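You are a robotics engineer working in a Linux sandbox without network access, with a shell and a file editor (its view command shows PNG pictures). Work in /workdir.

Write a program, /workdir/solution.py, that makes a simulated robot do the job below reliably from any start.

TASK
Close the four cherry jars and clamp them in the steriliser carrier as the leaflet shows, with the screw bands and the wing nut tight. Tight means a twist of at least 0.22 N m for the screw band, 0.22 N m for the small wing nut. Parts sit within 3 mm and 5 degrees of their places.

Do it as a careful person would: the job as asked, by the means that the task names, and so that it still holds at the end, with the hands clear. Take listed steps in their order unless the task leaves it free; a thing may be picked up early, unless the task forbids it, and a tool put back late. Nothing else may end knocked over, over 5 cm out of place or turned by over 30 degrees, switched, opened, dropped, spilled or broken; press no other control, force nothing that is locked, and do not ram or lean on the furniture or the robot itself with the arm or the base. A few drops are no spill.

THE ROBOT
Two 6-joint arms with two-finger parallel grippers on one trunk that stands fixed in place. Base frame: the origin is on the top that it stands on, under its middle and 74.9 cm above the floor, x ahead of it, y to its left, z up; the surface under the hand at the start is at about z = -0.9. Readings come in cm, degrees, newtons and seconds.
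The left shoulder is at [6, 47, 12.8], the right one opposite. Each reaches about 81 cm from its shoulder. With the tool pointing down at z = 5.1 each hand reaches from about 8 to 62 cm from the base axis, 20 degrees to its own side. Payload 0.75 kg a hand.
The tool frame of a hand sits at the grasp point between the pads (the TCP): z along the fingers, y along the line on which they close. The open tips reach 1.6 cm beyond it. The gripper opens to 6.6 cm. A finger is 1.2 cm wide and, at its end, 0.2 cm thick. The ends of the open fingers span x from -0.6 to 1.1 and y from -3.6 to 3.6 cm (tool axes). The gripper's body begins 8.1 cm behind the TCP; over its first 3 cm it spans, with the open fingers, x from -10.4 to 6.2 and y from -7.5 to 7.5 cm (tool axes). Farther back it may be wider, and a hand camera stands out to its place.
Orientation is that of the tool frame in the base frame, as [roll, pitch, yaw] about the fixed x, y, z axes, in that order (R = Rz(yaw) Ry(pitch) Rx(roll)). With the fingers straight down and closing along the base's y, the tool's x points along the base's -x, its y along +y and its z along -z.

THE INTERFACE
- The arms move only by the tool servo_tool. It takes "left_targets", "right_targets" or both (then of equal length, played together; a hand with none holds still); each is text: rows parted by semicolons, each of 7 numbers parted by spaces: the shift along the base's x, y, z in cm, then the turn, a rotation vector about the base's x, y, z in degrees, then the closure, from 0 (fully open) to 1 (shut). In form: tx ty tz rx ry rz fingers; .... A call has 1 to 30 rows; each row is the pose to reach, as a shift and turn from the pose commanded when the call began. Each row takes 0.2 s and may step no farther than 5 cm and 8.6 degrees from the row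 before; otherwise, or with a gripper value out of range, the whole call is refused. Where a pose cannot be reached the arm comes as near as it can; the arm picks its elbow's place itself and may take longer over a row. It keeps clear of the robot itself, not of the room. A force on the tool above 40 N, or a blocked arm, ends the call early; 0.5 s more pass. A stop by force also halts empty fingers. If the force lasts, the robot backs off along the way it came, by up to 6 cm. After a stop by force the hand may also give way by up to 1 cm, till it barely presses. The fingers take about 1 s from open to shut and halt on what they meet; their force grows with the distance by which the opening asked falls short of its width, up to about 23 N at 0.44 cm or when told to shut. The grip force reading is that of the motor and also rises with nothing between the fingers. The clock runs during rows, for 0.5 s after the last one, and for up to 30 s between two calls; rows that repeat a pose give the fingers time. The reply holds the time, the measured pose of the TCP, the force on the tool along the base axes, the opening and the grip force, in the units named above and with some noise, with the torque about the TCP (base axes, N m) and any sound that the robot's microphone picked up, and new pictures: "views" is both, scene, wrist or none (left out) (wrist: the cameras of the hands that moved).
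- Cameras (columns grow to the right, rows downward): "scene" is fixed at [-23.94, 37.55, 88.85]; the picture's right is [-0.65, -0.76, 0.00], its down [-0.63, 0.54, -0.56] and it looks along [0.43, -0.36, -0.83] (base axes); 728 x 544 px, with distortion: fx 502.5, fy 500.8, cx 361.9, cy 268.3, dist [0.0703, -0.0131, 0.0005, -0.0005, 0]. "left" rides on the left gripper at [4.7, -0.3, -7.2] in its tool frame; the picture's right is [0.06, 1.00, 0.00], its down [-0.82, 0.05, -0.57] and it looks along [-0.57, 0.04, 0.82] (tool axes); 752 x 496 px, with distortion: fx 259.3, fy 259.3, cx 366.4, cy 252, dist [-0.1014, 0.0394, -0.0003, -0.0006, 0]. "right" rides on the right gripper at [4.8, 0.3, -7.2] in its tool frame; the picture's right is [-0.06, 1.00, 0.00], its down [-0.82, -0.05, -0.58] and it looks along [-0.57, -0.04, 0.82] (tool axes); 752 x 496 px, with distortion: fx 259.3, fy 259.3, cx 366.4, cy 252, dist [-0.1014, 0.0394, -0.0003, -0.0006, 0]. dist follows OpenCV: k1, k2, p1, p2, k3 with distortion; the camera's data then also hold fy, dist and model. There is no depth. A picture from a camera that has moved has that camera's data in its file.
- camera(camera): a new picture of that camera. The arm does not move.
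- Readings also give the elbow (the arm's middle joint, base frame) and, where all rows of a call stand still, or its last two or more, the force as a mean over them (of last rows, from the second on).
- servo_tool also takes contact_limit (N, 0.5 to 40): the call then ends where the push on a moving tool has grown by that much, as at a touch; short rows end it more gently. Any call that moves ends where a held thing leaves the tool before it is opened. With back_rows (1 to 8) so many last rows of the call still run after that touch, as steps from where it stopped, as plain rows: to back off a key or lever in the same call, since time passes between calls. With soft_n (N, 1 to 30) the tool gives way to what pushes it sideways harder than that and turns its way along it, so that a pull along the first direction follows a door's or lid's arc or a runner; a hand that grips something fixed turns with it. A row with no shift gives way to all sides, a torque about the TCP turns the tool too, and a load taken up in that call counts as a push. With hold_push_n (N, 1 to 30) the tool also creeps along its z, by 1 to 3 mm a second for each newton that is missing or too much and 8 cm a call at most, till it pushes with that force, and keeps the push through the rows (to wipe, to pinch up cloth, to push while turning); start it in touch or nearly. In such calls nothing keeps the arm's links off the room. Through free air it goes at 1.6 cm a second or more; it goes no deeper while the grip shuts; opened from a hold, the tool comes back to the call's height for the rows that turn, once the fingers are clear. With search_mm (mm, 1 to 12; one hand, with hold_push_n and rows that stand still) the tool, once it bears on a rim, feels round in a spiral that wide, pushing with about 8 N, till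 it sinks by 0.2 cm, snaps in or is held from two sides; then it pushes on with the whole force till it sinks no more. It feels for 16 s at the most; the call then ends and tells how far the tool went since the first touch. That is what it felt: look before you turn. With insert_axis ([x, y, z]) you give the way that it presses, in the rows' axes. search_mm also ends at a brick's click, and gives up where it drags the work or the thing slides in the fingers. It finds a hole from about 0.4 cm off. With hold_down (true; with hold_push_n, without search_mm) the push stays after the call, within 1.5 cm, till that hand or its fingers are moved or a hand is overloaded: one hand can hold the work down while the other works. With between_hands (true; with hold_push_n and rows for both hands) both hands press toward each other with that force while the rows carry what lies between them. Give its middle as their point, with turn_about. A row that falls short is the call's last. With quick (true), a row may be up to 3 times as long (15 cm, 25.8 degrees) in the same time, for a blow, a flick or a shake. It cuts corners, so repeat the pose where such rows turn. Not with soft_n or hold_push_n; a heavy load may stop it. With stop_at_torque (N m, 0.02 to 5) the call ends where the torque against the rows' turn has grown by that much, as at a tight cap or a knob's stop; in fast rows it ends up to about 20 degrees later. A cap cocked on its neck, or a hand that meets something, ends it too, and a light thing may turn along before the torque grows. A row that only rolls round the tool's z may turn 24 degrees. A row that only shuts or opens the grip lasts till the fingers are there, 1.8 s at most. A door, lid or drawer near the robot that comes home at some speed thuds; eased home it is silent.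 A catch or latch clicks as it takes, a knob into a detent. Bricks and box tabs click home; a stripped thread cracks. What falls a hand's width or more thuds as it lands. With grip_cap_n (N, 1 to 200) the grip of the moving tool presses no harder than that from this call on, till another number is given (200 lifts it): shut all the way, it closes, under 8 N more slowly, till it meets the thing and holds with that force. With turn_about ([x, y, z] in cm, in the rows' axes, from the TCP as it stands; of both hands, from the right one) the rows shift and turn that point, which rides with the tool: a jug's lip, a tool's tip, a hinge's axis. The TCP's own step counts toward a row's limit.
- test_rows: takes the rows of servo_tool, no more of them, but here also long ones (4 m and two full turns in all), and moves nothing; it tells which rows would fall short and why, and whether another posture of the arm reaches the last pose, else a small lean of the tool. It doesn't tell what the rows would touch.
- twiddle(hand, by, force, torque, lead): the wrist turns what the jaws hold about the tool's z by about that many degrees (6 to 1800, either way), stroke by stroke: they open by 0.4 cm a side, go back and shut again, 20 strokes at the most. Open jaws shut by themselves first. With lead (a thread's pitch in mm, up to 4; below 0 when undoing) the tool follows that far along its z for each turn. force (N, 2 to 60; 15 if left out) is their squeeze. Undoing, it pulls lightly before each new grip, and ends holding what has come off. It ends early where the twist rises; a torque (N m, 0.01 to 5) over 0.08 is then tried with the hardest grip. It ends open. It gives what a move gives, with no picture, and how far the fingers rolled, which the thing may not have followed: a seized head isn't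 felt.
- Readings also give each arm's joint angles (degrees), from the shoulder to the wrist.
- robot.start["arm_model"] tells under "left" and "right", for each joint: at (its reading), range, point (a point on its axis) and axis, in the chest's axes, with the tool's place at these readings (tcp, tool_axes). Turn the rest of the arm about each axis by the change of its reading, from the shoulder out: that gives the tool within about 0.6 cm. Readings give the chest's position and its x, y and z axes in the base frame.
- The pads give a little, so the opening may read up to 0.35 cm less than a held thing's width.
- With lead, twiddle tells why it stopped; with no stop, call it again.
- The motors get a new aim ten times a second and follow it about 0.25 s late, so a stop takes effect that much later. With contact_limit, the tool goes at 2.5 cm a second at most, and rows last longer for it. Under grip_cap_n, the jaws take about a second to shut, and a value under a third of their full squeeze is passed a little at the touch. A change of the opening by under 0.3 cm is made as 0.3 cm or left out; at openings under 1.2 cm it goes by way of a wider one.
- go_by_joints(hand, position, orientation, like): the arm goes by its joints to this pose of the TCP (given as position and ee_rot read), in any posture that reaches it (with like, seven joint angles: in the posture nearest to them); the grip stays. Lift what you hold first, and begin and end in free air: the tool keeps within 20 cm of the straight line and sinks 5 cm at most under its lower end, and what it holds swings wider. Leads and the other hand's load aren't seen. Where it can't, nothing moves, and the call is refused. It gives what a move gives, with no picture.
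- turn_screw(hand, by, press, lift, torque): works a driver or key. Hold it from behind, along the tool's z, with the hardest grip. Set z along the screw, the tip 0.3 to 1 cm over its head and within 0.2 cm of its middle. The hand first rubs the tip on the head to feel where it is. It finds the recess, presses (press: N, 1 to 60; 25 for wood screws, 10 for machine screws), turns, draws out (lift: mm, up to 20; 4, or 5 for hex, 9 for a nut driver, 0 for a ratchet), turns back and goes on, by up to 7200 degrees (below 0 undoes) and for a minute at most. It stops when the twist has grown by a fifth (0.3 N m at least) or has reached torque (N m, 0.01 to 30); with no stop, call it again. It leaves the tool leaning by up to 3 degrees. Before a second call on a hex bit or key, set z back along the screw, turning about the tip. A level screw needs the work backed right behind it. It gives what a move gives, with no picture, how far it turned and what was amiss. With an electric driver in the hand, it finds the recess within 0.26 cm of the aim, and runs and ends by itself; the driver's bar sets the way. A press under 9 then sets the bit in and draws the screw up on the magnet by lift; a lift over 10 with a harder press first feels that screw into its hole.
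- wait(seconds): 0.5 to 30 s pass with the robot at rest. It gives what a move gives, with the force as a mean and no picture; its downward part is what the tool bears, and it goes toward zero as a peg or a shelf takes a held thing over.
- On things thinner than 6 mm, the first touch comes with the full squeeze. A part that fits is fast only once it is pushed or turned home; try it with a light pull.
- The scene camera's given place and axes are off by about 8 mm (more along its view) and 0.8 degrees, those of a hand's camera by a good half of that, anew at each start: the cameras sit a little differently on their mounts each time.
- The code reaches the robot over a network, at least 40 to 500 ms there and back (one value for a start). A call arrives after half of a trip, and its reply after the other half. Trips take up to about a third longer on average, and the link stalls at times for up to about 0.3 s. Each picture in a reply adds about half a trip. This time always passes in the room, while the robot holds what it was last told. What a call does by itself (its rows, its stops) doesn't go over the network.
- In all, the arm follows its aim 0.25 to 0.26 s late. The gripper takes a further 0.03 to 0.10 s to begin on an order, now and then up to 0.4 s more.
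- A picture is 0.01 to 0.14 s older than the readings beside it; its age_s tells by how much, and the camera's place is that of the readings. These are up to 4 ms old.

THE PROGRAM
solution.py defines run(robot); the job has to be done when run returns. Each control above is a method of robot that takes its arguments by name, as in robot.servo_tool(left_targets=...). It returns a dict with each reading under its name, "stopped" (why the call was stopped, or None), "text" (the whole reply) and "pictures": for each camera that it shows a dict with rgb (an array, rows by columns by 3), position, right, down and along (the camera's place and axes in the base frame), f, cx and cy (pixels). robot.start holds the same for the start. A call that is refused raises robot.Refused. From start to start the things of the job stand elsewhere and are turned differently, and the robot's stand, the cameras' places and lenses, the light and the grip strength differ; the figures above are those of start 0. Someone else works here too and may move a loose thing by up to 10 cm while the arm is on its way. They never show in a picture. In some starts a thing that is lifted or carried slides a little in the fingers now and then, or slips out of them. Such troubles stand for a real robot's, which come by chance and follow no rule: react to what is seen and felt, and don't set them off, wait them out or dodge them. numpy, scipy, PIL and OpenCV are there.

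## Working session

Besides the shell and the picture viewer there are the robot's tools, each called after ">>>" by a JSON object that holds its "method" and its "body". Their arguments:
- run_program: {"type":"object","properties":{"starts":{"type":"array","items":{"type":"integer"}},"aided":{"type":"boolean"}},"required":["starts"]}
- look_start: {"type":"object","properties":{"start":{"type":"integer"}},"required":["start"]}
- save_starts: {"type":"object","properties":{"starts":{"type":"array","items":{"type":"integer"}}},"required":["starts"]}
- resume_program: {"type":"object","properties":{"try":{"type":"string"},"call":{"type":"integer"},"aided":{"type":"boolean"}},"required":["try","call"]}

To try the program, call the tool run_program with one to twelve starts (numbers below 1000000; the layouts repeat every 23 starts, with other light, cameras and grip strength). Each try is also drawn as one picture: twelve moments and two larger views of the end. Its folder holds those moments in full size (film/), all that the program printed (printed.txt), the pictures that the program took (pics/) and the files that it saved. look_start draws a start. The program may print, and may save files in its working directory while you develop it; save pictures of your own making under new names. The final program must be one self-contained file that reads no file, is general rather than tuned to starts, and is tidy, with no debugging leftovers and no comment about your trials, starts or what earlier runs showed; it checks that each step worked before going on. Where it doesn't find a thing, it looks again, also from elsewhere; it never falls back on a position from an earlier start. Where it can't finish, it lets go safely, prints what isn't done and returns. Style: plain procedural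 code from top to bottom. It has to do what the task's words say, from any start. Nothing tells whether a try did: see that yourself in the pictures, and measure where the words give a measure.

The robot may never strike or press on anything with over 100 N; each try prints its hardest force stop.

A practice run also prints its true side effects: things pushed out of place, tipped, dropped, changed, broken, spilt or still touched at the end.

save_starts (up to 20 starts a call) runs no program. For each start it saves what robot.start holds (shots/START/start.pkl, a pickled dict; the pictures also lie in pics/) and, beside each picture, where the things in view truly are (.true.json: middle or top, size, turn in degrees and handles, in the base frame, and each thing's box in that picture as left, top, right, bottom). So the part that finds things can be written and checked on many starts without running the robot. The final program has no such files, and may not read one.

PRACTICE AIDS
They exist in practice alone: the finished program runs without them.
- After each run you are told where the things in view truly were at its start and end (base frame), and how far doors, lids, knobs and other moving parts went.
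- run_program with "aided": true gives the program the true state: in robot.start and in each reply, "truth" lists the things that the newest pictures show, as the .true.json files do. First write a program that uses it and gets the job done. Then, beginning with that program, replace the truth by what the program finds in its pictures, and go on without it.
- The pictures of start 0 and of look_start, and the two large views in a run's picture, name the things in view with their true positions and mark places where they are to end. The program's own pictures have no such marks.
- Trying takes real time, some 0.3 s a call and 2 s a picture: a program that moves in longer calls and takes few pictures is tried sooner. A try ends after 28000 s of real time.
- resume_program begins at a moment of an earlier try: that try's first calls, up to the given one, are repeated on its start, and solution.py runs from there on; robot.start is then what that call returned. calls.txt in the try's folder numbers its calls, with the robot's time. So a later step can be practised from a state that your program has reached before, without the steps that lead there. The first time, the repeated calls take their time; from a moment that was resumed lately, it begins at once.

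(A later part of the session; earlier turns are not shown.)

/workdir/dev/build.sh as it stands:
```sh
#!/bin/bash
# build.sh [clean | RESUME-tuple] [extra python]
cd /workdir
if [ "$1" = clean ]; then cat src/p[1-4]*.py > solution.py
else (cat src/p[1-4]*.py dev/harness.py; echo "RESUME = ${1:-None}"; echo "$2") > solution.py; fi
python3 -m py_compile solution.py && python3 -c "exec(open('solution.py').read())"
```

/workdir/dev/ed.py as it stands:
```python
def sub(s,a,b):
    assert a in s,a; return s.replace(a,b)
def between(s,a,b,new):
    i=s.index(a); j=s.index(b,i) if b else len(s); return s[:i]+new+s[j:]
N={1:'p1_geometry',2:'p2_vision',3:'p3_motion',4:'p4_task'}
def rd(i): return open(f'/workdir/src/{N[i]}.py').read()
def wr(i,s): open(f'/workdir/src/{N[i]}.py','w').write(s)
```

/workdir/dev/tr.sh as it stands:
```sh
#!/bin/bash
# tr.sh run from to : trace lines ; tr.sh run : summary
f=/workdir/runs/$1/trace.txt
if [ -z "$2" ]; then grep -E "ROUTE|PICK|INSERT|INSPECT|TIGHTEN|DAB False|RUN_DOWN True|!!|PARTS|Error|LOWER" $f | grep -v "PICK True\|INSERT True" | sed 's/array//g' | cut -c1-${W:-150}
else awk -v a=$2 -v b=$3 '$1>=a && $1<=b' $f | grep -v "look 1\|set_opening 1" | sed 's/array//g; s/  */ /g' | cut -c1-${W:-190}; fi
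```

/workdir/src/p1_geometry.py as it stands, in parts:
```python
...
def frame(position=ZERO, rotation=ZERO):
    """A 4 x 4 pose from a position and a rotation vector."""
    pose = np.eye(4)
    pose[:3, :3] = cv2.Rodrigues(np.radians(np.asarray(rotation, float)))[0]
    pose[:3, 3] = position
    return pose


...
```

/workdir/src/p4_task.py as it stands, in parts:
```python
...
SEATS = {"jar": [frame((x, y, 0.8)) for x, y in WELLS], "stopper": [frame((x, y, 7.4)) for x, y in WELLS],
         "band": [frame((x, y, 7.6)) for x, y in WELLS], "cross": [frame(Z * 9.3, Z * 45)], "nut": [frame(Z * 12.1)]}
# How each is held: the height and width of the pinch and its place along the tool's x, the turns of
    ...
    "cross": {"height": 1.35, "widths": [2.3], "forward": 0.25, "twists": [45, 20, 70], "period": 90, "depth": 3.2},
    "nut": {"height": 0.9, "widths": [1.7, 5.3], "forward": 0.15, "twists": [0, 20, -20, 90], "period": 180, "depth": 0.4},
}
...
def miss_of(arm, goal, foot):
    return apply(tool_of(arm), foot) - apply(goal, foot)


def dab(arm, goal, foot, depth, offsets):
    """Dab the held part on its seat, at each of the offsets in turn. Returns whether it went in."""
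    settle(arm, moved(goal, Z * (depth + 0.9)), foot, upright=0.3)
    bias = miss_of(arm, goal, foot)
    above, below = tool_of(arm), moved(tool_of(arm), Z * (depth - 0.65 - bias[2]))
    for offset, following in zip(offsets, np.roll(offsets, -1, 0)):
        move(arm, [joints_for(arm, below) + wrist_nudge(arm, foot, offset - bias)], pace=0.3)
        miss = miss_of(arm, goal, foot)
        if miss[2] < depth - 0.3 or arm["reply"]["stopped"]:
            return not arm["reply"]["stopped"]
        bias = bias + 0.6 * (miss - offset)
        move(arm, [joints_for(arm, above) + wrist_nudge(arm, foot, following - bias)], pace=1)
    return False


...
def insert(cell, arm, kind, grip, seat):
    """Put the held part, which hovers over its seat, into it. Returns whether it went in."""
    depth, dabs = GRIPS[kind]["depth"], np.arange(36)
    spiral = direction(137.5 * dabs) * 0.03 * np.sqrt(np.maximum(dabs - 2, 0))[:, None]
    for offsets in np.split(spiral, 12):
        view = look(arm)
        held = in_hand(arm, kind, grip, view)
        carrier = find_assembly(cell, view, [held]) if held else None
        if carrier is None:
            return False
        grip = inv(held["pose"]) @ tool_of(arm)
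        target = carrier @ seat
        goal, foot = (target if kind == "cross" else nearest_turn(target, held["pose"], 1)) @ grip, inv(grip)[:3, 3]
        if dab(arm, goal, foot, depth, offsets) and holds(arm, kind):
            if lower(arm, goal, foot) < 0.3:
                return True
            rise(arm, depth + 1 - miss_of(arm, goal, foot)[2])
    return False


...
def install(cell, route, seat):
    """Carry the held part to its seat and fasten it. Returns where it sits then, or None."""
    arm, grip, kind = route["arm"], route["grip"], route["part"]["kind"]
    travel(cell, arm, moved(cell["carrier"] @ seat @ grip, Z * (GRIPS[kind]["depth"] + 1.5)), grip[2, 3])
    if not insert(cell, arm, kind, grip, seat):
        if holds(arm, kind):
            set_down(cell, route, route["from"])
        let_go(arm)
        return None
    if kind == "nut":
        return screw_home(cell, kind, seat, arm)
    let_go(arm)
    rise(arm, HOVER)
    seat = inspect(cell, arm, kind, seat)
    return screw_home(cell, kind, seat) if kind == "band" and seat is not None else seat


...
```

>>> {"method": "run_program", "body": {"starts": [0,1,6], "aided": true}}

```text
start 0: the program ran to its end; ended at 212 s after 125 calls; force stops 0; side effects: none; picture: runs/022_start0/film.png
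truly, at the start (base frame, cm): small cherry jar middle [27.0, 24.0, 2.7], turned -29.0 degrees; glass stopper middle [9.7, 12.1, 0.0], turned 5.0 degrees; small cherry jar middle [41.2, 42.2, 2.7], turned 117.0 degrees; glass stopper middle [51.5, -11.2, 0.0], turned 162.0 degrees; small cherry jar middle [47.1, 30.8, 2.7], turned 66.0 degrees; glass stopper middle [36.0, -15.7, 0.0], turned -10.0 degrees; small cherry jar middle [6.6, 27.0, 2.7], turned -125.0 degrees; glass stopper middle [28.6, -17.4, 0.0], turned -96.0 degrees; hold-down cross middle [48.3, 14.6, 0.2], turned -48.0 degrees; screw band middle [24.1, -40.5, -0.1], turned -132.0 degrees; screw band middle [5.9, -17.0, -0.1], turned -101.0 degrees; screw band middle [49.7, -2.3, -0.1], turned 10.0 degrees; screw band middle [40.2, -28.8, -0.1], turned -85.0 degrees; small wing nut middle [20.8, 32.8, 0.0], turned 16.0 degrees; steriliser carrier middle [27.3, 3.9, 5.3], turned -87.0 degrees; leaflet middle [72.1, 3.6, 12.3], turned -85.0 degrees
truly, at the end (base frame, cm): small cherry jar middle [22.9, 7.7, 3.5], turned -56.0 degrees; glass stopper middle [9.7, 12.1, 0.0], turned 5.0 degrees; small cherry jar middle [41.2, 42.2, 2.7], turned 117.0 degrees; glass stopper middle [51.5, -11.2, 0.0], turned 162.0 degrees; small cherry jar middle [23.3, -0.6, 3.5], turned -8.0 degrees; glass stopper middle [36.0, -15.7, 0.0], turned -10.0 degrees; small cherry jar middle [1.5, 25.5, 2.7], turned -127.0 degrees; glass stopper middle [28.6, -17.4, 0.0], turned -96.0 degrees; hold-down cross middle [48.3, 14.6, 0.2], turned -48.0 degrees; screw band middle [24.1, -40.5, -0.1], turned -132.0 degrees; screw band middle [5.9, -17.0, -0.1], turned -101.0 degrees; screw band middle [49.7, -2.3, -0.1],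 turned 10.0 degrees; screw band middle [40.2, -28.8, -0.1], turned -85.0 degrees; small wing nut middle [20.8, 32.8, 0.0], turned 16.0 degrees
Not done: survey

start 1: the program ran to its end; ended at 231 s after 114 calls; force stops 0; side effects: none; picture: runs/022_start1/film.png
truly, at the start (base frame, cm): small cherry jar middle [43.1, 3.7, 3.1], turned -80.0 degrees; glass stopper middle [13.5, -10.2, 0.4], turned 57.0 degrees; small cherry jar middle [9.0, 26.5, 3.1], turned 171.0 degrees; glass stopper middle [10.0, -21.4, 0.4], turned 178.0 degrees; small cherry jar middle [-3.8, 30.2, 3.1], turned -119.0 degrees; glass stopper middle [43.2, -6.3, 0.4], turned -124.0 degrees; small cherry jar middle [25.6, 35.5, 3.1], turned -57.0 degrees; glass stopper middle [34.1, -29.2, 0.4], turned -107.0 degrees; hold-down cross middle [45.0, 21.7, 0.6], turned -90.0 degrees; screw band middle [17.2, -37.1, 0.3], turned 7.0 degrees; screw band middle [32.4, -8.8, 0.3], turned 83.0 degrees; screw band middle [24.0, -11.5, 0.3], turned -11.0 degrees; screw band middle [33.1, -20.4, 0.3], turned -3.0 degrees; small wing nut middle [20.9, 21.8, 0.4], turned -151.0 degrees; steriliser carrier middle [24.0, 6.2, 5.7], turned -85.0 degrees; leaflet middle [68.4, 6.8, 12.7], turned -80.0 degrees
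truly, at the end (base frame, cm): small cherry jar middle [43.1, 3.7, 3.1], turned -80.0 degrees; glass stopper middle [13.5, -10.2, 0.4], turned 57.0 degrees; small cherry jar middle [20.2, 1.8, 3.9], turned 160.0 degrees; glass stopper middle [10.0, -21.4, 0.4], turned 178.0 degrees; small cherry jar middle [-6.8, 21.4, 3.1], turned -111.0 degrees; glass stopper middle [43.2, -6.3, 0.4], turned -124.0 degrees; small cherry jar middle [19.5, 10.0, 3.9], turned -98.0 degrees; glass stopper middle [34.1, -29.2, 0.4], turned -107.0 degrees; hold-down cross middle [45.0, 21.7, 0.6], turned -90.0 degrees; screw band middle [17.2, -37.1, 0.3], turned 7.0 degrees; screw band middle [32.4, -8.8, 0.3], turned 83.0 degrees; screw band middle [24.0, -11.5, 0.3], turned -11.0 degrees; screw band middle [33.1, -20.4, 0.3], turned -3.0 degrees; small wing nut middle [20.9, 21.8, 0.4], turned -151.0 degrees
Not done: survey

start 6: the program ran to its end; ended at 1561 s after 1015 calls; force stops 0; side effects: none; picture: runs/022_start6/film.png
truly, at the start (base frame, cm): small cherry jar middle [8.2, 7.9, 3.5], turned 7.0 degrees; glass stopper middle [8.4, -24.7, 0.9], turned 72.0 degrees; small cherry jar middle [23.8, 41.7, 3.5], turned -26.0 degrees; glass stopper middle [38.8, -30.7, 0.9], turned 35.0 degrees; small cherry jar middle [30.9, 29.5, 3.5], turned -175.0 degrees; glass stopper middle [44.7, -3.0, 0.9], turned -90.0 degrees; small cherry jar middle [9.1, 22.2, 3.5], turned -107.0 degrees; glass stopper middle [2.1, -14.2, 0.9], turned -12.0 degrees; hold-down cross middle [39.2, 44.4, 1.0], turned -22.0 degrees; screw band middle [48.2, -18.7, 0.7], turned 63.0 degrees; screw band middle [20.2, -24.6, 0.7], turned -15.0 degrees; screw band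 middle [26.5, -14.5, 0.7], turned 71.0 degrees; screw band middle [47.5, 9.0, 0.7], turned -44.0 degrees; small wing nut middle [33.9, 21.7, 0.8], turned 23.0 degrees; steriliser carrier middle [29.7, 6.9, 6.2], turned -96.0 degrees; leaflet middle [70.3, 15.3, 13.2], turned -99.0 degrees
truly, at the end (base frame, cm): small cherry jar middle [34.2, 10.8, 4.3], turned -61.0 degrees; glass stopper middle [24.8, 3.3, 8.3], turned 24.0 degrees; small cherry jar middle [24.8, 3.3, 4.3], turned -135.0 degrees; glass stopper middle [33.2, 2.3, 8.3], turned 47.0 degrees; small cherry jar middle [25.7, 11.7, 4.3], turned 126.0 degrees; glass stopper middle [25.7, 11.7, 8.3], turned -149.0 degrees; small cherry jar middle [33.3, 2.3, 4.3], turned -81.0 degrees; glass stopper middle [34.2, 10.8, 8.3], turned -37.0 degrees; hold-down cross middle [29.6, 7.1, 10.3], turned -143.0 degrees; screw band middle [33.3, 2.3, 7.8], turned -97.0 degrees; screw band middle [24.8, 3.3, 7.8], turned 110.0 degrees; screw band middle [25.7, 11.7, 7.8], turned -127.0 degrees; screw band middle [34.2, 10.8, 7.8], turned 123.0 degrees; small wing nut middle [33.8, 22.2, 0.8], turned 19.0 degrees; steriliser carrier middle [29.5, 7.0, 6.2], turned -97.0 degrees
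Not done: survey
```

```bash
cd /workdir; dev/tr.sh 022_start6 | tail -n +22 | grep -v "INSPECT band" | cut -c1-170; tail -12 runs/022_start6/trace.txt | cut -c1-200
```

```text
236 t422 LOWER 0.27
241 t428 INSPECT stopper (([-4.37, -4.05,  7.51]), ([-0.17,  0.05,  0.11, -0.67, -0.86,  0.01]))
241 t428 ROUTE stopper [  2.  -14.4] merit 2.26 cpu 1.5 left to [34.09 10.87] lean 16 [0.2  0.65 0.41 0.18 0.18 0.27]
264 t467 LOWER 0.07
269 t473 INSPECT stopper (([ 4.24, -4.27,  7.43]), ([-0.05, -0.02,  0.03, -0.08,  0.05, -0.01]))
269 t473 ROUTE stopper [44.6 -2.8] merit 1.77 cpu 0.4 left to [25.76 11.64] lean 16 [0.2  0.7  0.51 0.05 0.21 0.22]
285 t499 LOWER 0.20
290 t504 INSPECT stopper (([4.14, 4.25, 7.37]), ([-0.14,  0.04, -0.03, -0.61,  0.99, -0.1 ]))
290 t504 ROUTE band [ 20.2 -24.6] merit 2.97 cpu 4.8 right to [25.06  3.27] lean 0 [0.2  0.67 0.41 0.07 0.05 0.12]
312 t542 LOWER 0.18
407 t675 RUN_DOWN True
431 t702 TIGHTEN 0.31
437 t709 ROUTE band [47.2  9.2] merit 2.89 cpu 3.2 left to [34.14 10.82] lean 0 [0.2  0.7  0.51 0.06 0.21 0.25]
457 t746 LOWER 0.06
554 t881 RUN_DOWN True
577 t905 TIGHTEN 0.30
583 t912 ROUTE band [ 48.  -18.6] merit 2.49 cpu 1.8 right to [33.27  2.3 ] lean 0 [0.21 0.72 0.35 0.05 0.11 0.21]
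608 t954 LOWER 0.17
628 t982 !! screw_home>settle None {'right hand out of reach, approached as far as the arm can': 'row 1 (row 1: the arm is stretched; short by 0.9 cm 
703 t1090 RUN_DOWN True
722 t1110 TIGHTEN 0.29
744 t1135 TIGHTEN 0.31
751 t1142 ROUTE band [ 26.6 -14.4] merit 1.99 cpu 0.5 left to [25.66 11.37] lean 24 [0.21 0.69 0.46 0.15 0.07 0.29]
771 t1180 LOWER 0.18
842 t1286 RUN_DOWN True
859 t1306 TIGHTEN 0.32
864 t1312 ROUTE cross [38.8 44.6] merit 2.50 cpu 0.1 left to [29.53  6.97] lean 0 [0.21 0.64 0.48 0.11 0.15 0.33]
880 t1341 LOWER 0.02
885 t1347 INSPECT cross (([-0.06, -0.06,  9.53]), ([-0.06, -0.06,  0.23,  0.03,  0.18, -1.69]))
885 t1347 ROUTE nut [33.6 21.8] merit 1.76 cpu 0.1 left to [29.57  6.98] lean 0 [0.21 0.64 0.48 0.11 0.15 0.33]
909 t1384 DAB False
916 t1396 DAB False
924 t1409 DAB False
931 t1421 DAB False
939 t1433 DAB False
948 t1449 DAB False
956 t1462 DAB False
964 t1476 DAB False
972 t1491 DAB False
980 t1505 DAB False
989 t1519 DAB False
997 t1533 DAB False
997 t1533 INSERT False
1002 t1544 LOWER 0.07
1004 t1547   . l set_down>let_go>set_opening 2 [33.58 22.22  2.27] tl [ 0.3 -0.1] q5 97.4 F [0.6, -0.8, 0.5] Tz 0.05 w 6.58 0.0  
1005 t1548   . l set_down>let_go>set_opening 1 [33.58 22.22  2.27] tl [ 0.3 -0.1] q5 97.4 F [0.5, 0.4, -1.0] Tz 0.03 w 6.58 0.0  
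1006 t1549   . l let_go 1 [33.53 22.29  2.24] tl [0.1 0.1] q5 97.4 F [0.1, 0.2, -0.5] Tz 0.04 w 6.58 0.0  
1007 t1550   . l let_go>set_opening 2 [33.55 22.32  2.24] tl [0.2 0.1] q5 97.4 F [1.1, -1.8, -1.0] Tz 0.05 w 6.58 0.1  
1008 t1551   . l let_go>set_opening 1 [33.55 22.32  2.24] tl [0.1 0.2] q5 97.4 F [0.8, -1.6, 0.2] Tz -0.01 w 6.58 0.1  
1009 t1552   . r let_go 1 [ 28.31 -41.67  29.61] tl [ 1.1 -1. ] q5 -37.6 F [0.0, -1.3, -0.2] Tz 0.1 w 6.59 0.1  
1010 t1553   . r let_go>set_opening 2 [ 28.37 -41.77  29.55] tl [ 1.1 -1.4] q5 -37.0 F [0.2, 0.0, 1.3] Tz 0.0 w 6.59 0.1  
1011 t1554   . r let_go>set_opening 1 [ 28.37 -41.76  29.54] tl [ 1.  -1.3] q5 -37.1 F [-0.9, 0.0, 1.2] Tz 0.05 w 6.59 0.0  
1012 t1555   . l let_go 1 [33.53 22.33  2.24] tl [0.1 0.2] q5 97.4 F [0.0, -0.2, -0.3] Tz 0.04 w 6.58 0.0  
1013 t1556   . l let_go>set_opening 2 [33.53 22.33  2.24] tl [0.1 0.2] q5 97.4 F [-0.2, -1.0, -1.0] Tz 0.03 w 6.58 0.0  
1014 t1557   . l let_go>set_opening 1 [33.53 22.33  2.24] tl [0.1 0.2] q5 97.4 F [-0.7, 0.8, -0.6] Tz -0.01 w 6.58 0.1  
1015 t1561   . l park>travel 15 [28.29 41.97 28.65] tl [0.3 0.3] q5 40.6 F [3.9, -1.1, 2.9] Tz -0.08 w 6.58 0.1  
```

View /workdir/runs/022_start6/film.png

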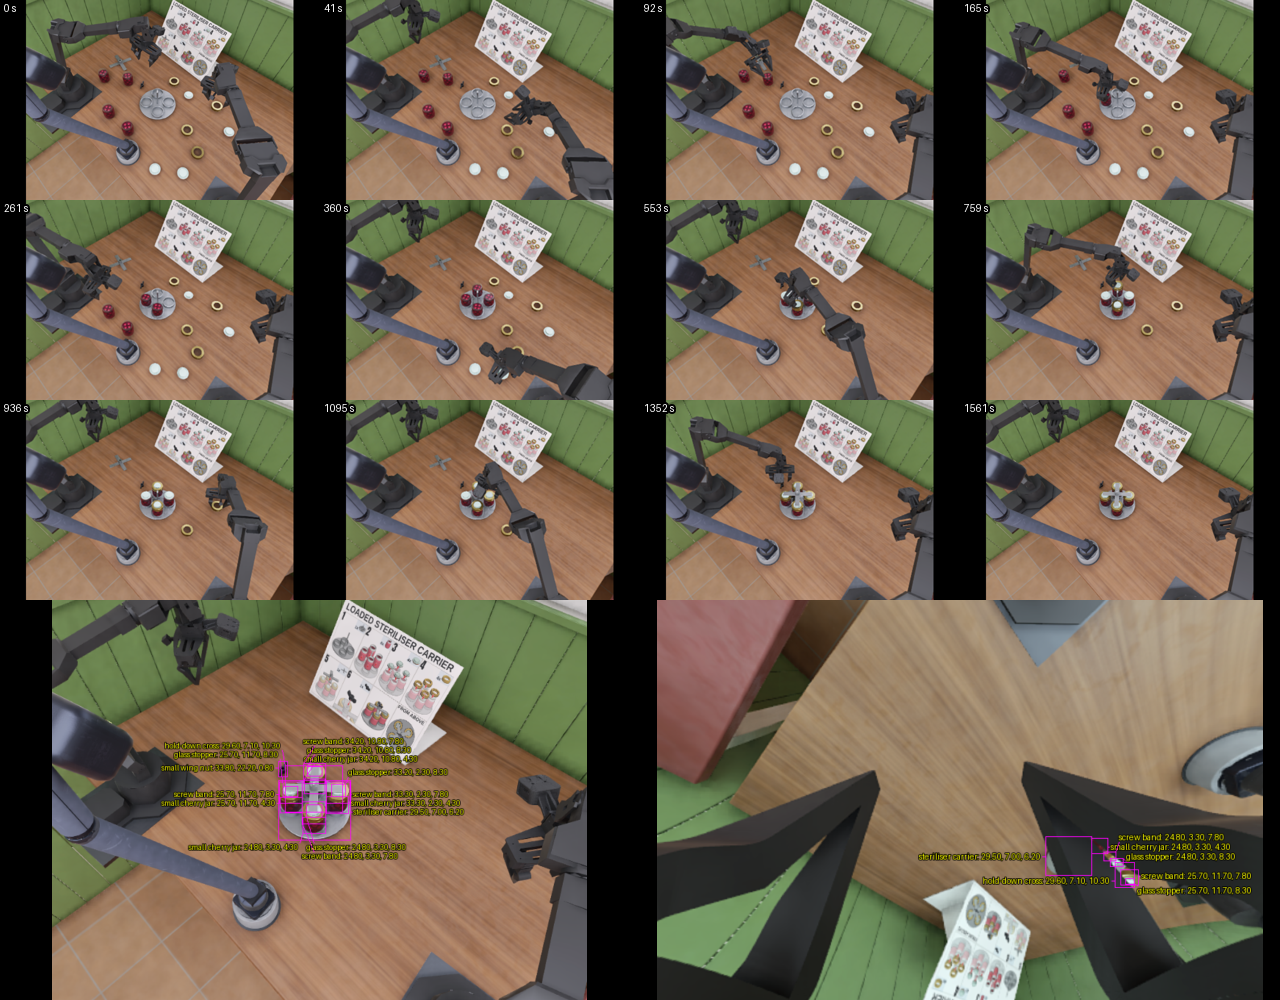

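```bash
cd /workdir; dev/tr.sh 022_start6 872 933; grep "INSPECT band" runs/022_start6/trace.txt | head -8 | sed 's/array//g' | cut -c1-150
```

```text
873 t1326 . l pick>rise 3 [38.83 44.65 4.36] tl [-0.4 -0.2] q5 -25.6 F [0.0, 0.3, -5.3] Tz -0.06 w 2.35 32.6 
873 t1326 PICK True
874 t1331 . l travel 20 [29.43 6.8 15.63] tl [-0.8 0.8] q5 37.7 F [-0.8, 1.0, -0.9] Tz 0.1 w 2.35 33.5 
875 t1332 fit insert>in_hand cross [29.49 7. 12.96] yaw -141 d [ 0.05 -0.08 -0.03 -0.45 -0.48 -0.31] share 0.85 TRUE [29.6, 7.0] 13.1 yaw -142.0 tilt 1
875 t1332 fit insert>find_assembly carrier [29.55 6.95 -0.33] yaw 85 d [ 0.02 -0.02 -0.04 -0.08 -0.01 0.7 ] share 0.71 TRUE [29.7, 6.9] -0.1 yaw -96.0 tilt 0
876 t1334 . l insert>dab 8 [29.52 6.73 14.14] tl [-0.7 0.7] q5 38.1 F [0.7, 0.3, -0.4] Tz 0.06 w 2.35 33.2 
876 t1334 DAB True
877 t1336 . l insert>lower 5 [29.52 6.65 13.16] tl [-0.7 0.7] q5 38.2 F [0.3, -1.3, 0.0] Tz 0.06 w 2.35 33.3 
878 t1338 . l insert>lower 6 [29.58 6.66 12.27] tl [-0.7 0.9] q5 38.3 F [-0.5, -0.5, 1.0] Tz 0.01 w 2.35 33.0 
879 t1340 . l insert>lower 4 [29.57 6.68 11.71] tl [-0.7 0.9] q5 38.5 F [-1.5, 0.0, 4.6] Tz 0.08 w 2.35 33.1 
880 t1341 . l insert>lower 4 [29.57 6.65 11.65] tl [-0.7 0.9] q5 38.6 F [1.2, -2.0, 9.9] Tz 0.02 w 2.37 33.1 
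880 t1341 LOWER 0.02
880 t1341 INSERT True
881 t1342 . l let_go 1 [29.6 6.7 11.66] tl [-0.7 0.9] q5 39.1 F [-3.0, 2.7, -0.8] Tz 0.09 w 2.37 32.3 
882 t1343 . l let_go>set_opening 2 [29.5 6.74 11.7 ] tl [-0.9 0.9] q5 39.2 F [-2.4, 3.9, -1.9] Tz 0.07 w 6.59 0.1 
884 t1346 . l rise 4 [29.57 6.63 15.1 ] tl [-0.9 0.8] q5 39.2 F [-1.2, 1.3, -2.5] Tz 0.03 w 6.59 0.2 
885 t1347 fit inspect>find_assembly carrier [29.57 6.98 -0.44] yaw 85 d [ 0.02 0.03 -0.15 -0.1 -0.03 -0.09] share 0.62 TRUE [29.7, 6.9] -0.1 yaw -96.0 tilt 0
885 t1347 fit inspect cross [29.62 6.93 9.09] yaw -142 d [ 0.05 -0.07 0.23 -0.17 0.04 -1.69] share 0.79 TRUE [29.8, 6.9] 9.2 yaw -143.0 tilt 0
885 t1347 INSPECT cross (([-0.06, -0.06, 9.53]), ([-0.06, -0.06, 0.23, 0.03, 0.18, -1.69]))
885 t1347 ROUTE nut [33.6 21.8] merit 1.76 cpu 0.1 left to [29.57 6.98] lean 0 [0.21 0.64 0.48 0.11 0.15 0.33]
886 t1349 . l pick>travel 7 [33.44 21.43 14.68] tl [-1.2 0.3] q5 99.7 F [3.8, -4.8, 0.8] Tz 0.08 w 6.59 0.0 
887 t1350 fit pick>close_in nut [33.65 21.84 -0.3 ] yaw -158 d [ 0.05 0.04 0. -0. -0. 1.57] share 0.90 TRUE [33.9, 21.7] -0.1 yaw 23.0 tilt 0
888 t1352 . l pick>close_in 5 [33.47 21.72 5.5 ] tl [ 0.3 -0.7] q5 99.3 F [0.9, -1.5, 2.0] Tz 0.01 w 6.59 0.0 
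889 t1353 fit pick>close_in nut [33.63 21.79 -0.34] yaw -156 d [-0.02 -0.06 -0.05 0.01 0. 2.11] share 0.90 TRUE [33.9, 21.7] -0.1 yaw 23.0 tilt 0
890 t1355 . l pick>close_in>settle 4 [33.6 21.9 1.83] tl [0.2 0.1] q5 95.6 F [1.2, -1.1, 2.1] Tz -0.03 w 6.59 0.1 
891 t1356 . l pick>close_in>settle 2 [33.44 21.79 1.83] tl [-0.4 -0.2] q5 96.2 F [-2.4, 1.5, -1.9] Tz 0.02 w 6.59 0.0 
892 t1357 fit pick>close_in nut [33.66 21.79 -0.3 ] yaw -157 d [ 0.03 0.01 0.04 0.01 0. -0.27] share 0.97 TRUE [33.9, 21.7] -0.1 yaw 23.0 tilt 0
893 t1358 . l pick>close_in>settle 2 [33.53 21.66 1.81] tl [-0.2 -0.7] q5 96.1 F [-1.7, 0.2, -0.5] Tz 0.03 w 6.59 0.1 
894 t1359 . l pick>close_in>settle 2 [33.75 21.81 1.87] tl [ 0.3 -0.2] q5 96.1 F [-2.3, 2.6, -0.1] Tz -0.04 w 6.59 0.1 
895 t1360 . l pick>close_in>settle 2 [33.53 21.73 1.93] tl [-0.4 -0.4] q5 96.2 F [0.5, -0.1, -0.3] Tz 0.0 w 6.59 0.1 
896 t1362 . l pick>close_in>set_opening 2 [33.6 21.65 1.91] tl [-0.2 -0.6] q5 96.5 F [0.9, 0.4, 1.0] Tz -0.05 w 1.6 32.8 
898 t1364 . l pick>rise 3 [33.63 21.65 4.09] tl [ 0.3 -0.6] q5 95.9 F [-0.4, 0.5, -4.0] Tz -0.05 w 1.58 32.7 
898 t1364 PICK True
899 t1370 . l travel 24 [29.91 6.87 15.44] tl [-0.1 0.8] q5 -86.9 F [-0.5, -0.5, 1.7] Tz -0.05 w 1.58 33.7 
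900 t1370 fit insert>in_hand nut [29.75 6.84 13.26] yaw 9 d [-0.02 0.02 0.02 0.07 -0.06 -0.76] share 0.83 TRUE [29.9, 6.8] 13.5 yaw -172.0 tilt 0
900 t1370 fit insert>find_assembly carrier [29.48 6.96 -0.4 ] yaw 85 d [-0.09 -0.02 -0.1 -0.05 0. -0.27] share 0.64 TRUE [29.7, 6.9] -0.1 yaw -96.0 tilt 0
901 t1372 . l insert>dab>settle 2 [29.66 7.08 15.44] tl [-0.8 1.5] q5 -86.9 F [-3.6, 6.2, -2.2] Tz 0.05 w 1.58 32.9 
902 t1373 . l insert>dab>settle 2 [29.62 6.88 14.95] tl [-0.4 -0.1] q5 -86.9 F [4.4, -6.6, 2.0] Tz 0.04 w 1.58 33.1 
903 t1374 . l insert>dab>settle 2 [29.74 7.07 14.92] tl [-0.1 0.4] q5 -86.8 F [1.9, -4.0, 0.4] Tz -0.02 w 1.58 32.9 
904 t1376 . l insert>dab 7 [29.66 7. 14.11] tl [ 0.2 -0.5] q5 -86.6 F [2.1, -2.4, 11.8] Tz 0.01 w 1.58 33.4 
905 t1378 . l insert>dab 3 [29.63 7.03 14.36] tl [-0.5 0.5] q5 -86.7 F [-0.8, 3.5, -3.8] Tz -0.04 w 1.58 33.0 
906 t1380 . l insert>dab 6 [29.65 6.95 14.13] tl [-0.4 0.1] q5 -86.7 F [0.2, -1.0, 8.4] Tz -0.08 w 1.58 32.3 
907 t1381 . l insert>dab 3 [29.69 7.12 14.96] tl [-0.3 0.5] q5 -86.8 F [-0.2, 1.1, -2.4] Tz -0.07 w 1.58 32.8 
908 t1383 . l insert>dab 7 [29.65 6.99 14.11] tl [-0. 0.1] q5 -86.6 F [2.5, -2.1, 11.1] Tz 0.04 w 1.58 33.1 
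909 t1384 . l insert>dab 3 [29.62 7.06 14.95] tl [-0.5 0.6] q5 -86.6 F [-1.4, -0.6, -3.2] Tz -0.08 w 1.58 33.5 
909 t1384 DAB False
910 t1385 fit insert>in_hand nut [29.5 7.05 12.8 ] yaw 7 d [ 0.04 0.03 -0.05 -0.2 0.29 -0.89] share 0.81 TRUE [29.6, 6.9] 13.0 yaw -173.0 tilt 0
910 t1385 fit insert>find_assembly carrier [29.51 6.98 -0.38] yaw 85 d [ 0.02 0.02 -0.08 -0.13 -0.04 0. ] share 0.64 TRUE [29.7, 6.9] -0.1 yaw -96.0 tilt 0
911 t1388 . l insert>dab 7 [29.66 7.02 14.11] tl [-0.1 -0. ] q5 -86.4 F [1.0, -2.7, 10.9] Tz 0.09 w 1.58 33.8 
912 t1389 . l insert>dab 3 [29.58 7.07 14.41] tl [-0.8 0.8] q5 -86.4 F [-0.9, 1.7, -2.9] Tz -0.04 w 1.58 32.9 
913 t1391 . l insert>dab 6 [29.5 7.04 14.43] tl [-0.5 -0.1] q5 -86.5 F [0.8, -1.3, 10.8] Tz -0.05 w 1.58 33.0 
914 t1392 . l insert>dab 3 [29.52 7.04 15.01] tl [-0.5 0.2] q5 -86.5 F [-4.0, 6.7, -2.2] Tz 0.0 w 1.58 32.8 
915 t1395 . l insert>dab 7 [29.62 6.99 14.13] tl [-0.3 0.1] q5 -86.5 F [2.3, -2.1, 11.0] Tz -0.05 w 1.58 32.7 
916 t1396 . l insert>dab 3 [29.65 7.06 14.6 ] tl [-0.7 1. ] q5 -86.5 F [-0.6, 0.8, -2.3] Tz 0.02 w 1.58 33.3 
916 t1396 DAB False
917 t1397 fit insert>in_hand nut [29.56 7.1 12.32] yaw 7 d [ 0.04 0.03 -0.05 0.04 -0.12 -0.19] share 0.88 TRUE [29.7, 7.0] 12.6 yaw -174.0 tilt 0
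917 t1397 fit insert>find_assembly carrier [29.51 6.96 -0.39] yaw 85 d [ 0. -0.02 -0.1 -0.12 -0.02 -0.05] share 0.65 TRUE [29.7, 6.9] -0.1 yaw -96.0 tilt 0
918 t1398 . l insert>dab>settle 2 [29.64 6.93 15.19] tl [-0.1 0. ] q5 -86.6 F [5.4, -7.3, 0.8] Tz -0.07 w 1.58 33.0 
919 t1400 . l insert>dab 7 [29.61 6.96 14.15] tl [ 0.3 -0. ] q5 -86.8 F [3.1, -1.1, 7.9] Tz -0.05 w 1.57 33.5 
920 t1402 . l insert>dab 4 [29.36 6.98 15.29] tl [-0.5 0.2] q5 -86.7 F [-0.1, 0.4, -3.0] Tz -0.02 w 1.57 32.7 
921 t1404 . l insert>dab 8 [29.34 7.13 14.44] tl [-0.1 -0.3] q5 -86.7 F [1.2, -0.8, 12.2] Tz 0.0 w 1.57 33.0 
922 t1406 . l insert>dab 3 [29.56 7.15 15.39] tl [0.3 0.1] q5 -86.8 F [-4.1, 6.4, -2.1] Tz 0.0 w 1.57 32.9 
923 t1408 . l insert>dab 7 [29.55 7.01 14.14] tl [ 0.6 -0.5] q5 -86.7 F [-1.1, 3.0, 5.9] Tz 0.0 w 1.57 33.0 
924 t1409 . l insert>dab 4 [29.46 7.06 14.98] tl [-0.2 0.5] q5 -86.7 F [-2.5, 4.9, -2.7] Tz 0.02 w 1.57 33.2 
924 t1409 DAB False
925 t1410 fit insert>in_hand nut [29.41 7.09 12.71] yaw 6 d [ 0.03 0. 0.01 -0.24 0.39 -0.76] share 0.88 TRUE [29.5, 7.0] 13.0 yaw -174.0 tilt 1
925 t1410 fit insert>find_assembly carrier [29.48 6.99 -0.4 ] yaw 84 d [-0.03 0.03 -0.11 -0.1 -0.01 -0.11] share 0.62 TRUE [29.7, 6.9] -0.1 yaw -96.0 tilt 0
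926 t1413 . l insert>dab 7 [29.18 7.09 14.46] tl [ 0.3 -0.1] q5 -87.0 F [1.6, -1.0, 13.7] Tz 0.04 w 1.57 33.4 
927 t1414 . l insert>dab 3 [29.29 6.94 15.12] tl [ 0.5 -0.1] q5 -87.1 F [-3.6, 6.4, -1.9] Tz 0.05 w 1.57 33.0 
928 t1416 . l insert>dab 6 [29.34 6.92 14.45] tl [ 0.8 -0.5] q5 -87.0 F [-1.0, 0.6, 12.2] Tz 0.06 w 1.57 32.7 
929 t1417 . l insert>dab 3 [29.44 7.09 15.15] tl [0.7 0.5] q5 -87.0 F [-3.4, 6.5, -2.3] Tz 0.04 w 1.57 33.0 
930 t1419 . l insert>dab 7 [29.41 7.1 14.44] tl [ 1. -0.2] q5 -86.9 F [0.2, 0.4, 13.2] Tz 0.02 w 1.57 32.6 
931 t1421 . l insert>dab 3 [29.33 7.11 15.1 ] tl [0.6 0.3] q5 -87.0 F [-4.1, 6.2, -2.3] Tz 0.07 w 1.57 33.4 
931 t1421 DAB False
932 t1422 fit insert>in_hand nut [29.32 7.1 12.85] yaw 6 d [ 0. -0. 0.01 0.17 -0.25 0.26] share 0.82 TRUE [29.5, 7.0] 13.1 yaw -174.0 tilt 0
932 t1422 fit insert>find_assembly carrier [29.47 7.01 -0.42] yaw 84 d [-0.01 0.01 -0.13 -0.06 -0.06 0.1 ] share 0.64 TRUE [29.7, 6.9] -0.1 yaw -96.0 tilt 0
933 t1423 . l insert>dab>settle 2 [29.47 6.93 14.91] tl [ 1. -0.2] q5 -87.0 F [4.7, -6.2, 0.7] Tz -0.06 w 1.57 32.9 
317 t548 INSPECT band (([-4.29,  4.28,  7.61]), ([-0.19,  0.11,  0.01,  0.04,  0.33,  0.02]))
322 t556 INSPECT band (([-4.43,  4.32,  7.65]), ([-0.14,  0.03,  0.04,  0.13, -0.07, -0.  ]))
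333 t573 INSPECT band (([-4.43,  4.29,  7.55]), ([-0.01, -0.03, -0.1 , -0.09,  0.07,  0.  ]))
348 t595 INSPECT band (([-4.43,  4.26,  7.42]), ([ 0.  , -0.03, -0.13,  0.06,  0.13,  0.01]))
364 t618 INSPECT band (([-4.41,  4.2 ,  7.44]), ([ 0.02, -0.06,  0.01,  0.22,  0.02,  0.01]))
377 t638 INSPECT band (([-4.4 ,  4.21,  7.21]), ([ 0.  ,  0.01, -0.22,  0.15,  0.1 ,  0.  ]))
400 t667 INSPECT band (([-4.37,  4.16,  7.18]), ([ 0.03, -0.05, -0.03,  0.21,  0.24,  0.  ]))
413 t682 INSPECT band (([-4.29,  4.16,  7.04]), ([ 0.09,  0.  , -0.15, -0.21, -0.07,  0.01]))
```

```bash
cd /workdir; cat > /tmp/e.py <<'EOF'
exec(open('/workdir/dev/ed.py').read())
s=rd(4)
s=sub(s,'"nut": [frame(Z * 12.1)]','"nut": [frame(Z * 12.2)]')
s=sub(s,'"period": 180, "depth": 0.4}','"period": 180, "depth": 0.3}')
s=sub(s,'''    bias = miss_of(arm, goal, foot)
    above,''','''    bias, rim = miss_of(arm, goal, foot), depth - 0.1
    above,''')
s=sub(s,'''        if miss[2] < depth - 0.3 or arm["reply"]["stopped"]:
            return not arm["reply"]["stopped"]
        bias = bias + 0.6 * (miss - offset)
''','''        if miss[2] < rim - 0.2 or arm["reply"]["stopped"]:
            return not arm["reply"]["stopped"]
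        bias, rim = bias + 0.6 * (miss - offset), max(rim, min(miss[2], depth + 0.25))
''')
s=sub(s,'''        if dab(arm, goal, foot, depth, offsets) and''','''        if kind == "nut":
            offsets = np.vstack([0.5 * X, offsets])     # it sinks so little that the rod's top has to be felt first
        if dab(arm, goal, foot, depth, offsets) and''')
wr(4,s)
EOF
python3 /tmp/e.py; dev/build.sh '("022_start6",885)' "def survey(cell): raise RuntimeError('survey')"; cat /tmp/t12.txt | cut -c1-200
```

```text
0  | l0(3.0) l0(3.0) l0(2.9) l0(2.7)  | r0(3.0) l0(2.9) r0(2.9) r8(2.4)  | r0(3.0) r0(2.9) r8(2.4) r16(1.9)  | l0(2.3)  | l0(2.9)  27s
1  | l0(3.0) l0(2.9) l0(2.9) l8(2.4)  | r0(3.0) r0(2.9) l8(2.6) r8(2.2)  | r0(3.0) r0(2.8) l16(2.3) r8(1.5)  | l0(2.3)  | l0(2.3)  35s
2  | l0(3.0) l0(2.9) l16(2.2) r24(1.8)  | r0(3.0) r8(2.6) l24(2.0) l24(1.6)  | r0(3.0) r0(2.4) r16(2.0) r24(1.3)  | l0(2.3)  | l0(3.0)  49s
3  | l0(3.0) l0(2.9) l0(2.9) r8(2.3)  | r0(3.0) r0(2.9) r8(2.5) r16(2.2)  | r0(3.0) r0(2.9) r8(2.4) r16(2.1)  | l0(2.1)  | l0(2.6)  14s
4  | l0(3.0) l0(3.0) l8(2.6) l16(1.9)  | r0(3.0) l8(2.6) l16(2.3) r16(2.0)  | r0(3.0) l16(2.3) r8(2.1) l24(2.0)  | l0(2.3)  | l0(3.0)  43s
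6  | l0(3.0) l0(2.9) l0(2.9) l16(2.1)  | r0(3.0) r8(2.6) l16(2.1) r16(1.7)  | r0(3.0) l0(2.8) r8(2.4) l24(1.9)  | l0(2.3)  | l0(1.9)  43s
7  | l0(3.0) l0(3.0) l0(2.9) l8(2.1)  | r0(3.0) l0(2.9) r24(1.9) r24(1.6)  | r0(3.0) r8(2.0) r16(1.8) l24(1.6)  | l0(2.3)  | l0(2.9)  16s
8  | l0(3.0) l0(2.9) l0(2.9) r24(1.9)  | r0(3.0) r0(3.0) r0(2.9) r8(2.7)  | r0(3.0) r0(3.0) r0(2.9) r8(2.6)  | l0(2.3)  | l0(2.9)  33s
9  | l0(3.0) l0(2.9) l0(2.9) l0(2.7)  | r0(3.0) l0(2.5) r8(2.4) l32(1.2)  | r0(3.0) r8(2.1) l24(2.0) l16(1.9)  | l0(2.2)  | l0(3.0)  59s
10  | l0(3.0) l0(2.9) l8(2.3) l16(2.0)  | r0(3.0) r0(2.8) r16(2.2) r16(1.8)  | r0(3.0) r0(2.8) r16(2.2) r16(1.8)  | l0(2.3)  | l0(2.9)  37s
11  | l0(3.0) l0(3.0) l0(2.9) l0(2.7)  | r0(3.0) r0(2.9) l0(2.8) r8(2.5)  | r0(3.0) r0(2.9) r8(2.5) l8(2.5)  | l0(2.3)  | RELAY[17.5 39. ]>None  101s
12  | l0(3.0) l0(2.9) l0(2.9) l0(2.3)  | r0(2.8) r8(2.5) l0(2.3) l32(1.3)  | l0(2.9) r0(2.8) r8(2.3) l24(1.8)  | l0(2.3)  | l0(2.9)  40s
13  | l0(3.0) l0(3.0) l0(2.9) r24(1.8)  | r0(3.0) r0(2.9) r0(2.6) r16(2.2)  | r0(3.0) r0(2.9) r0(2.6) r16(2.2)  | l0(2.3)  | l0(2.9)  35s
14  | l0(3.0) l0(2.9) l0(2.9) l8(1.4)  | l0(2.9) r8(2.7) r16(2.3) r24(0.9)  | r8(2.7) l8(2.6) r16(2.0) l8(1.6)  | l0(2.3)  | l0(2.7)  39s
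15  | l0(3.0) l0(2.9) l8(2.4) r32(1.5)  | r0(2.9) r0(2.9) r0(2.9) r0(2.8)  | r0(3.0) r0(3.0) r0(2.9) r8(2.6)  | l0(2.1)  | l0(2.6)  29s
16  | l0(3.0) l0(2.9) l0(2.5) r24(1.6)  | r0(3.0) r0(3.0) r0(2.9) r0(2.9)  | r0(3.0) r0(3.0) r0(2.9) r0(2.8)  | l0(2.0)  | l0(2.5)  30s
17  | l0(3.0) l0(3.0) l0(2.9) l0(2.3)  | r0(3.0) r0(2.9) l0(2.8) r0(2.8)  | r0(3.0) r0(2.9) r0(2.8) r8(2.3)  | l16(1.8)  | l0(2.9)  25s
18  | l0(3.0) l0(2.9) l0(2.9) l0(2.6)  | r0(3.0) r0(2.6) l8(2.6) l8(2.0)  | r0(3.0) r0(2.6) r16(2.1) l24(1.8)  | l0(2.3)  | l0(2.6)  39s
19  | l0(3.0) l0(2.9) r0(2.8) l0(2.3)  | r0(3.0) r0(2.9) r0(2.9) l8(2.3)  | r0(2.9) r0(2.8) r0(2.7) r16(2.1)  | l0(2.0)  | l0(2.3)  30s
20  | l0(3.0) l0(2.9) l0(2.9) l0(2.3)  | r0(3.0) l0(2.9) r8(2.6) r16(1.9)  | r0(3.0) r0(2.4) l8(2.4) r16(1.4)  | l0(2.0)  | l0(2.2)  14s
22  | l0(3.0) l0(2.9) l0(2.9) l0(2.7)  | r0(3.0) r0(2.9) l16(2.3) r16(2.1)  | r0(3.0) r0(2.8) r16(2.2) r16(1.7)  | l0(2.2)  | l0(2.5)  32s
```

>>> {"method": "resume_program", "body": {"try": "022_start6", "call": 885, "aided": true}}

```text
start 6: the program ran to its end; ended at 1736 s after 248 calls; force stops 0; side effects: none; picture: runs/023_start6/film.png
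truly, at the start (base frame, cm): small cherry jar middle [8.2, 7.9, 3.5], turned 7.0 degrees; glass stopper middle [8.4, -24.7, 0.9], turned 72.0 degrees; small cherry jar middle [23.8, 41.7, 3.5], turned -26.0 degrees; glass stopper middle [38.8, -30.7, 0.9], turned 35.0 degrees; small cherry jar middle [30.9, 29.5, 3.5], turned -175.0 degrees; glass stopper middle [44.7, -3.0, 0.9], turned -90.0 degrees; small cherry jar middle [9.1, 22.2, 3.5], turned -107.0 degrees; glass stopper middle [2.1, -14.2, 0.9], turned -12.0 degrees; hold-down cross middle [39.2, 44.4, 1.0], turned -22.0 degrees; screw band middle [48.2, -18.7, 0.7], turned 63.0 degrees; screw band middle [20.2, -24.6, 0.7], turned -15.0 degrees; screw band middle [26.5, -14.5, 0.7], turned 71.0 degrees; screw band middle [47.5, 9.0, 0.7], turned -44.0 degrees; small wing nut middle [33.9, 21.7, 0.8], turned 23.0 degrees; steriliser carrier middle [29.7, 6.9, 6.2], turned -96.0 degrees; leaflet middle [70.3, 15.3, 13.2], turned -99.0 degrees
truly, at the end (base frame, cm): small cherry jar middle [34.3, 10.8, 4.3], turned -61.0 degrees; glass stopper middle [25.0, 3.2, 8.3], turned 25.0 degrees; small cherry jar middle [25.0, 3.1, 4.3], turned -134.0 degrees; glass stopper middle [33.4, 2.2, 8.3], turned 48.0 degrees; small cherry jar middle [25.8, 11.6, 4.3], turned 127.0 degrees; glass stopper middle [25.8, 11.6, 8.3], turned -148.0 degrees; small cherry jar middle [33.5, 2.3, 4.3], turned -80.0 degrees; glass stopper middle [34.3, 10.7, 8.3], turned -37.0 degrees; hold-down cross middle [29.7, 6.9, 10.3], turned -142.0 degrees; screw band middle [33.5, 2.3, 7.8], turned -96.0 degrees; screw band middle [25.0, 3.1, 7.8], turned 110.0 degrees; screw band middle [25.8, 11.6, 7.8], turned -126.0 degrees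; screw band middle [34.3, 10.8, 7.8], turned 124.0 degrees; small wing nut middle [29.7, 7.0, 12.3], turned 159.0 degrees; steriliser carrier middle [29.7, 7.0, 6.2], turned -96.0 degrees
Done: the jars are closed and clamped.
```

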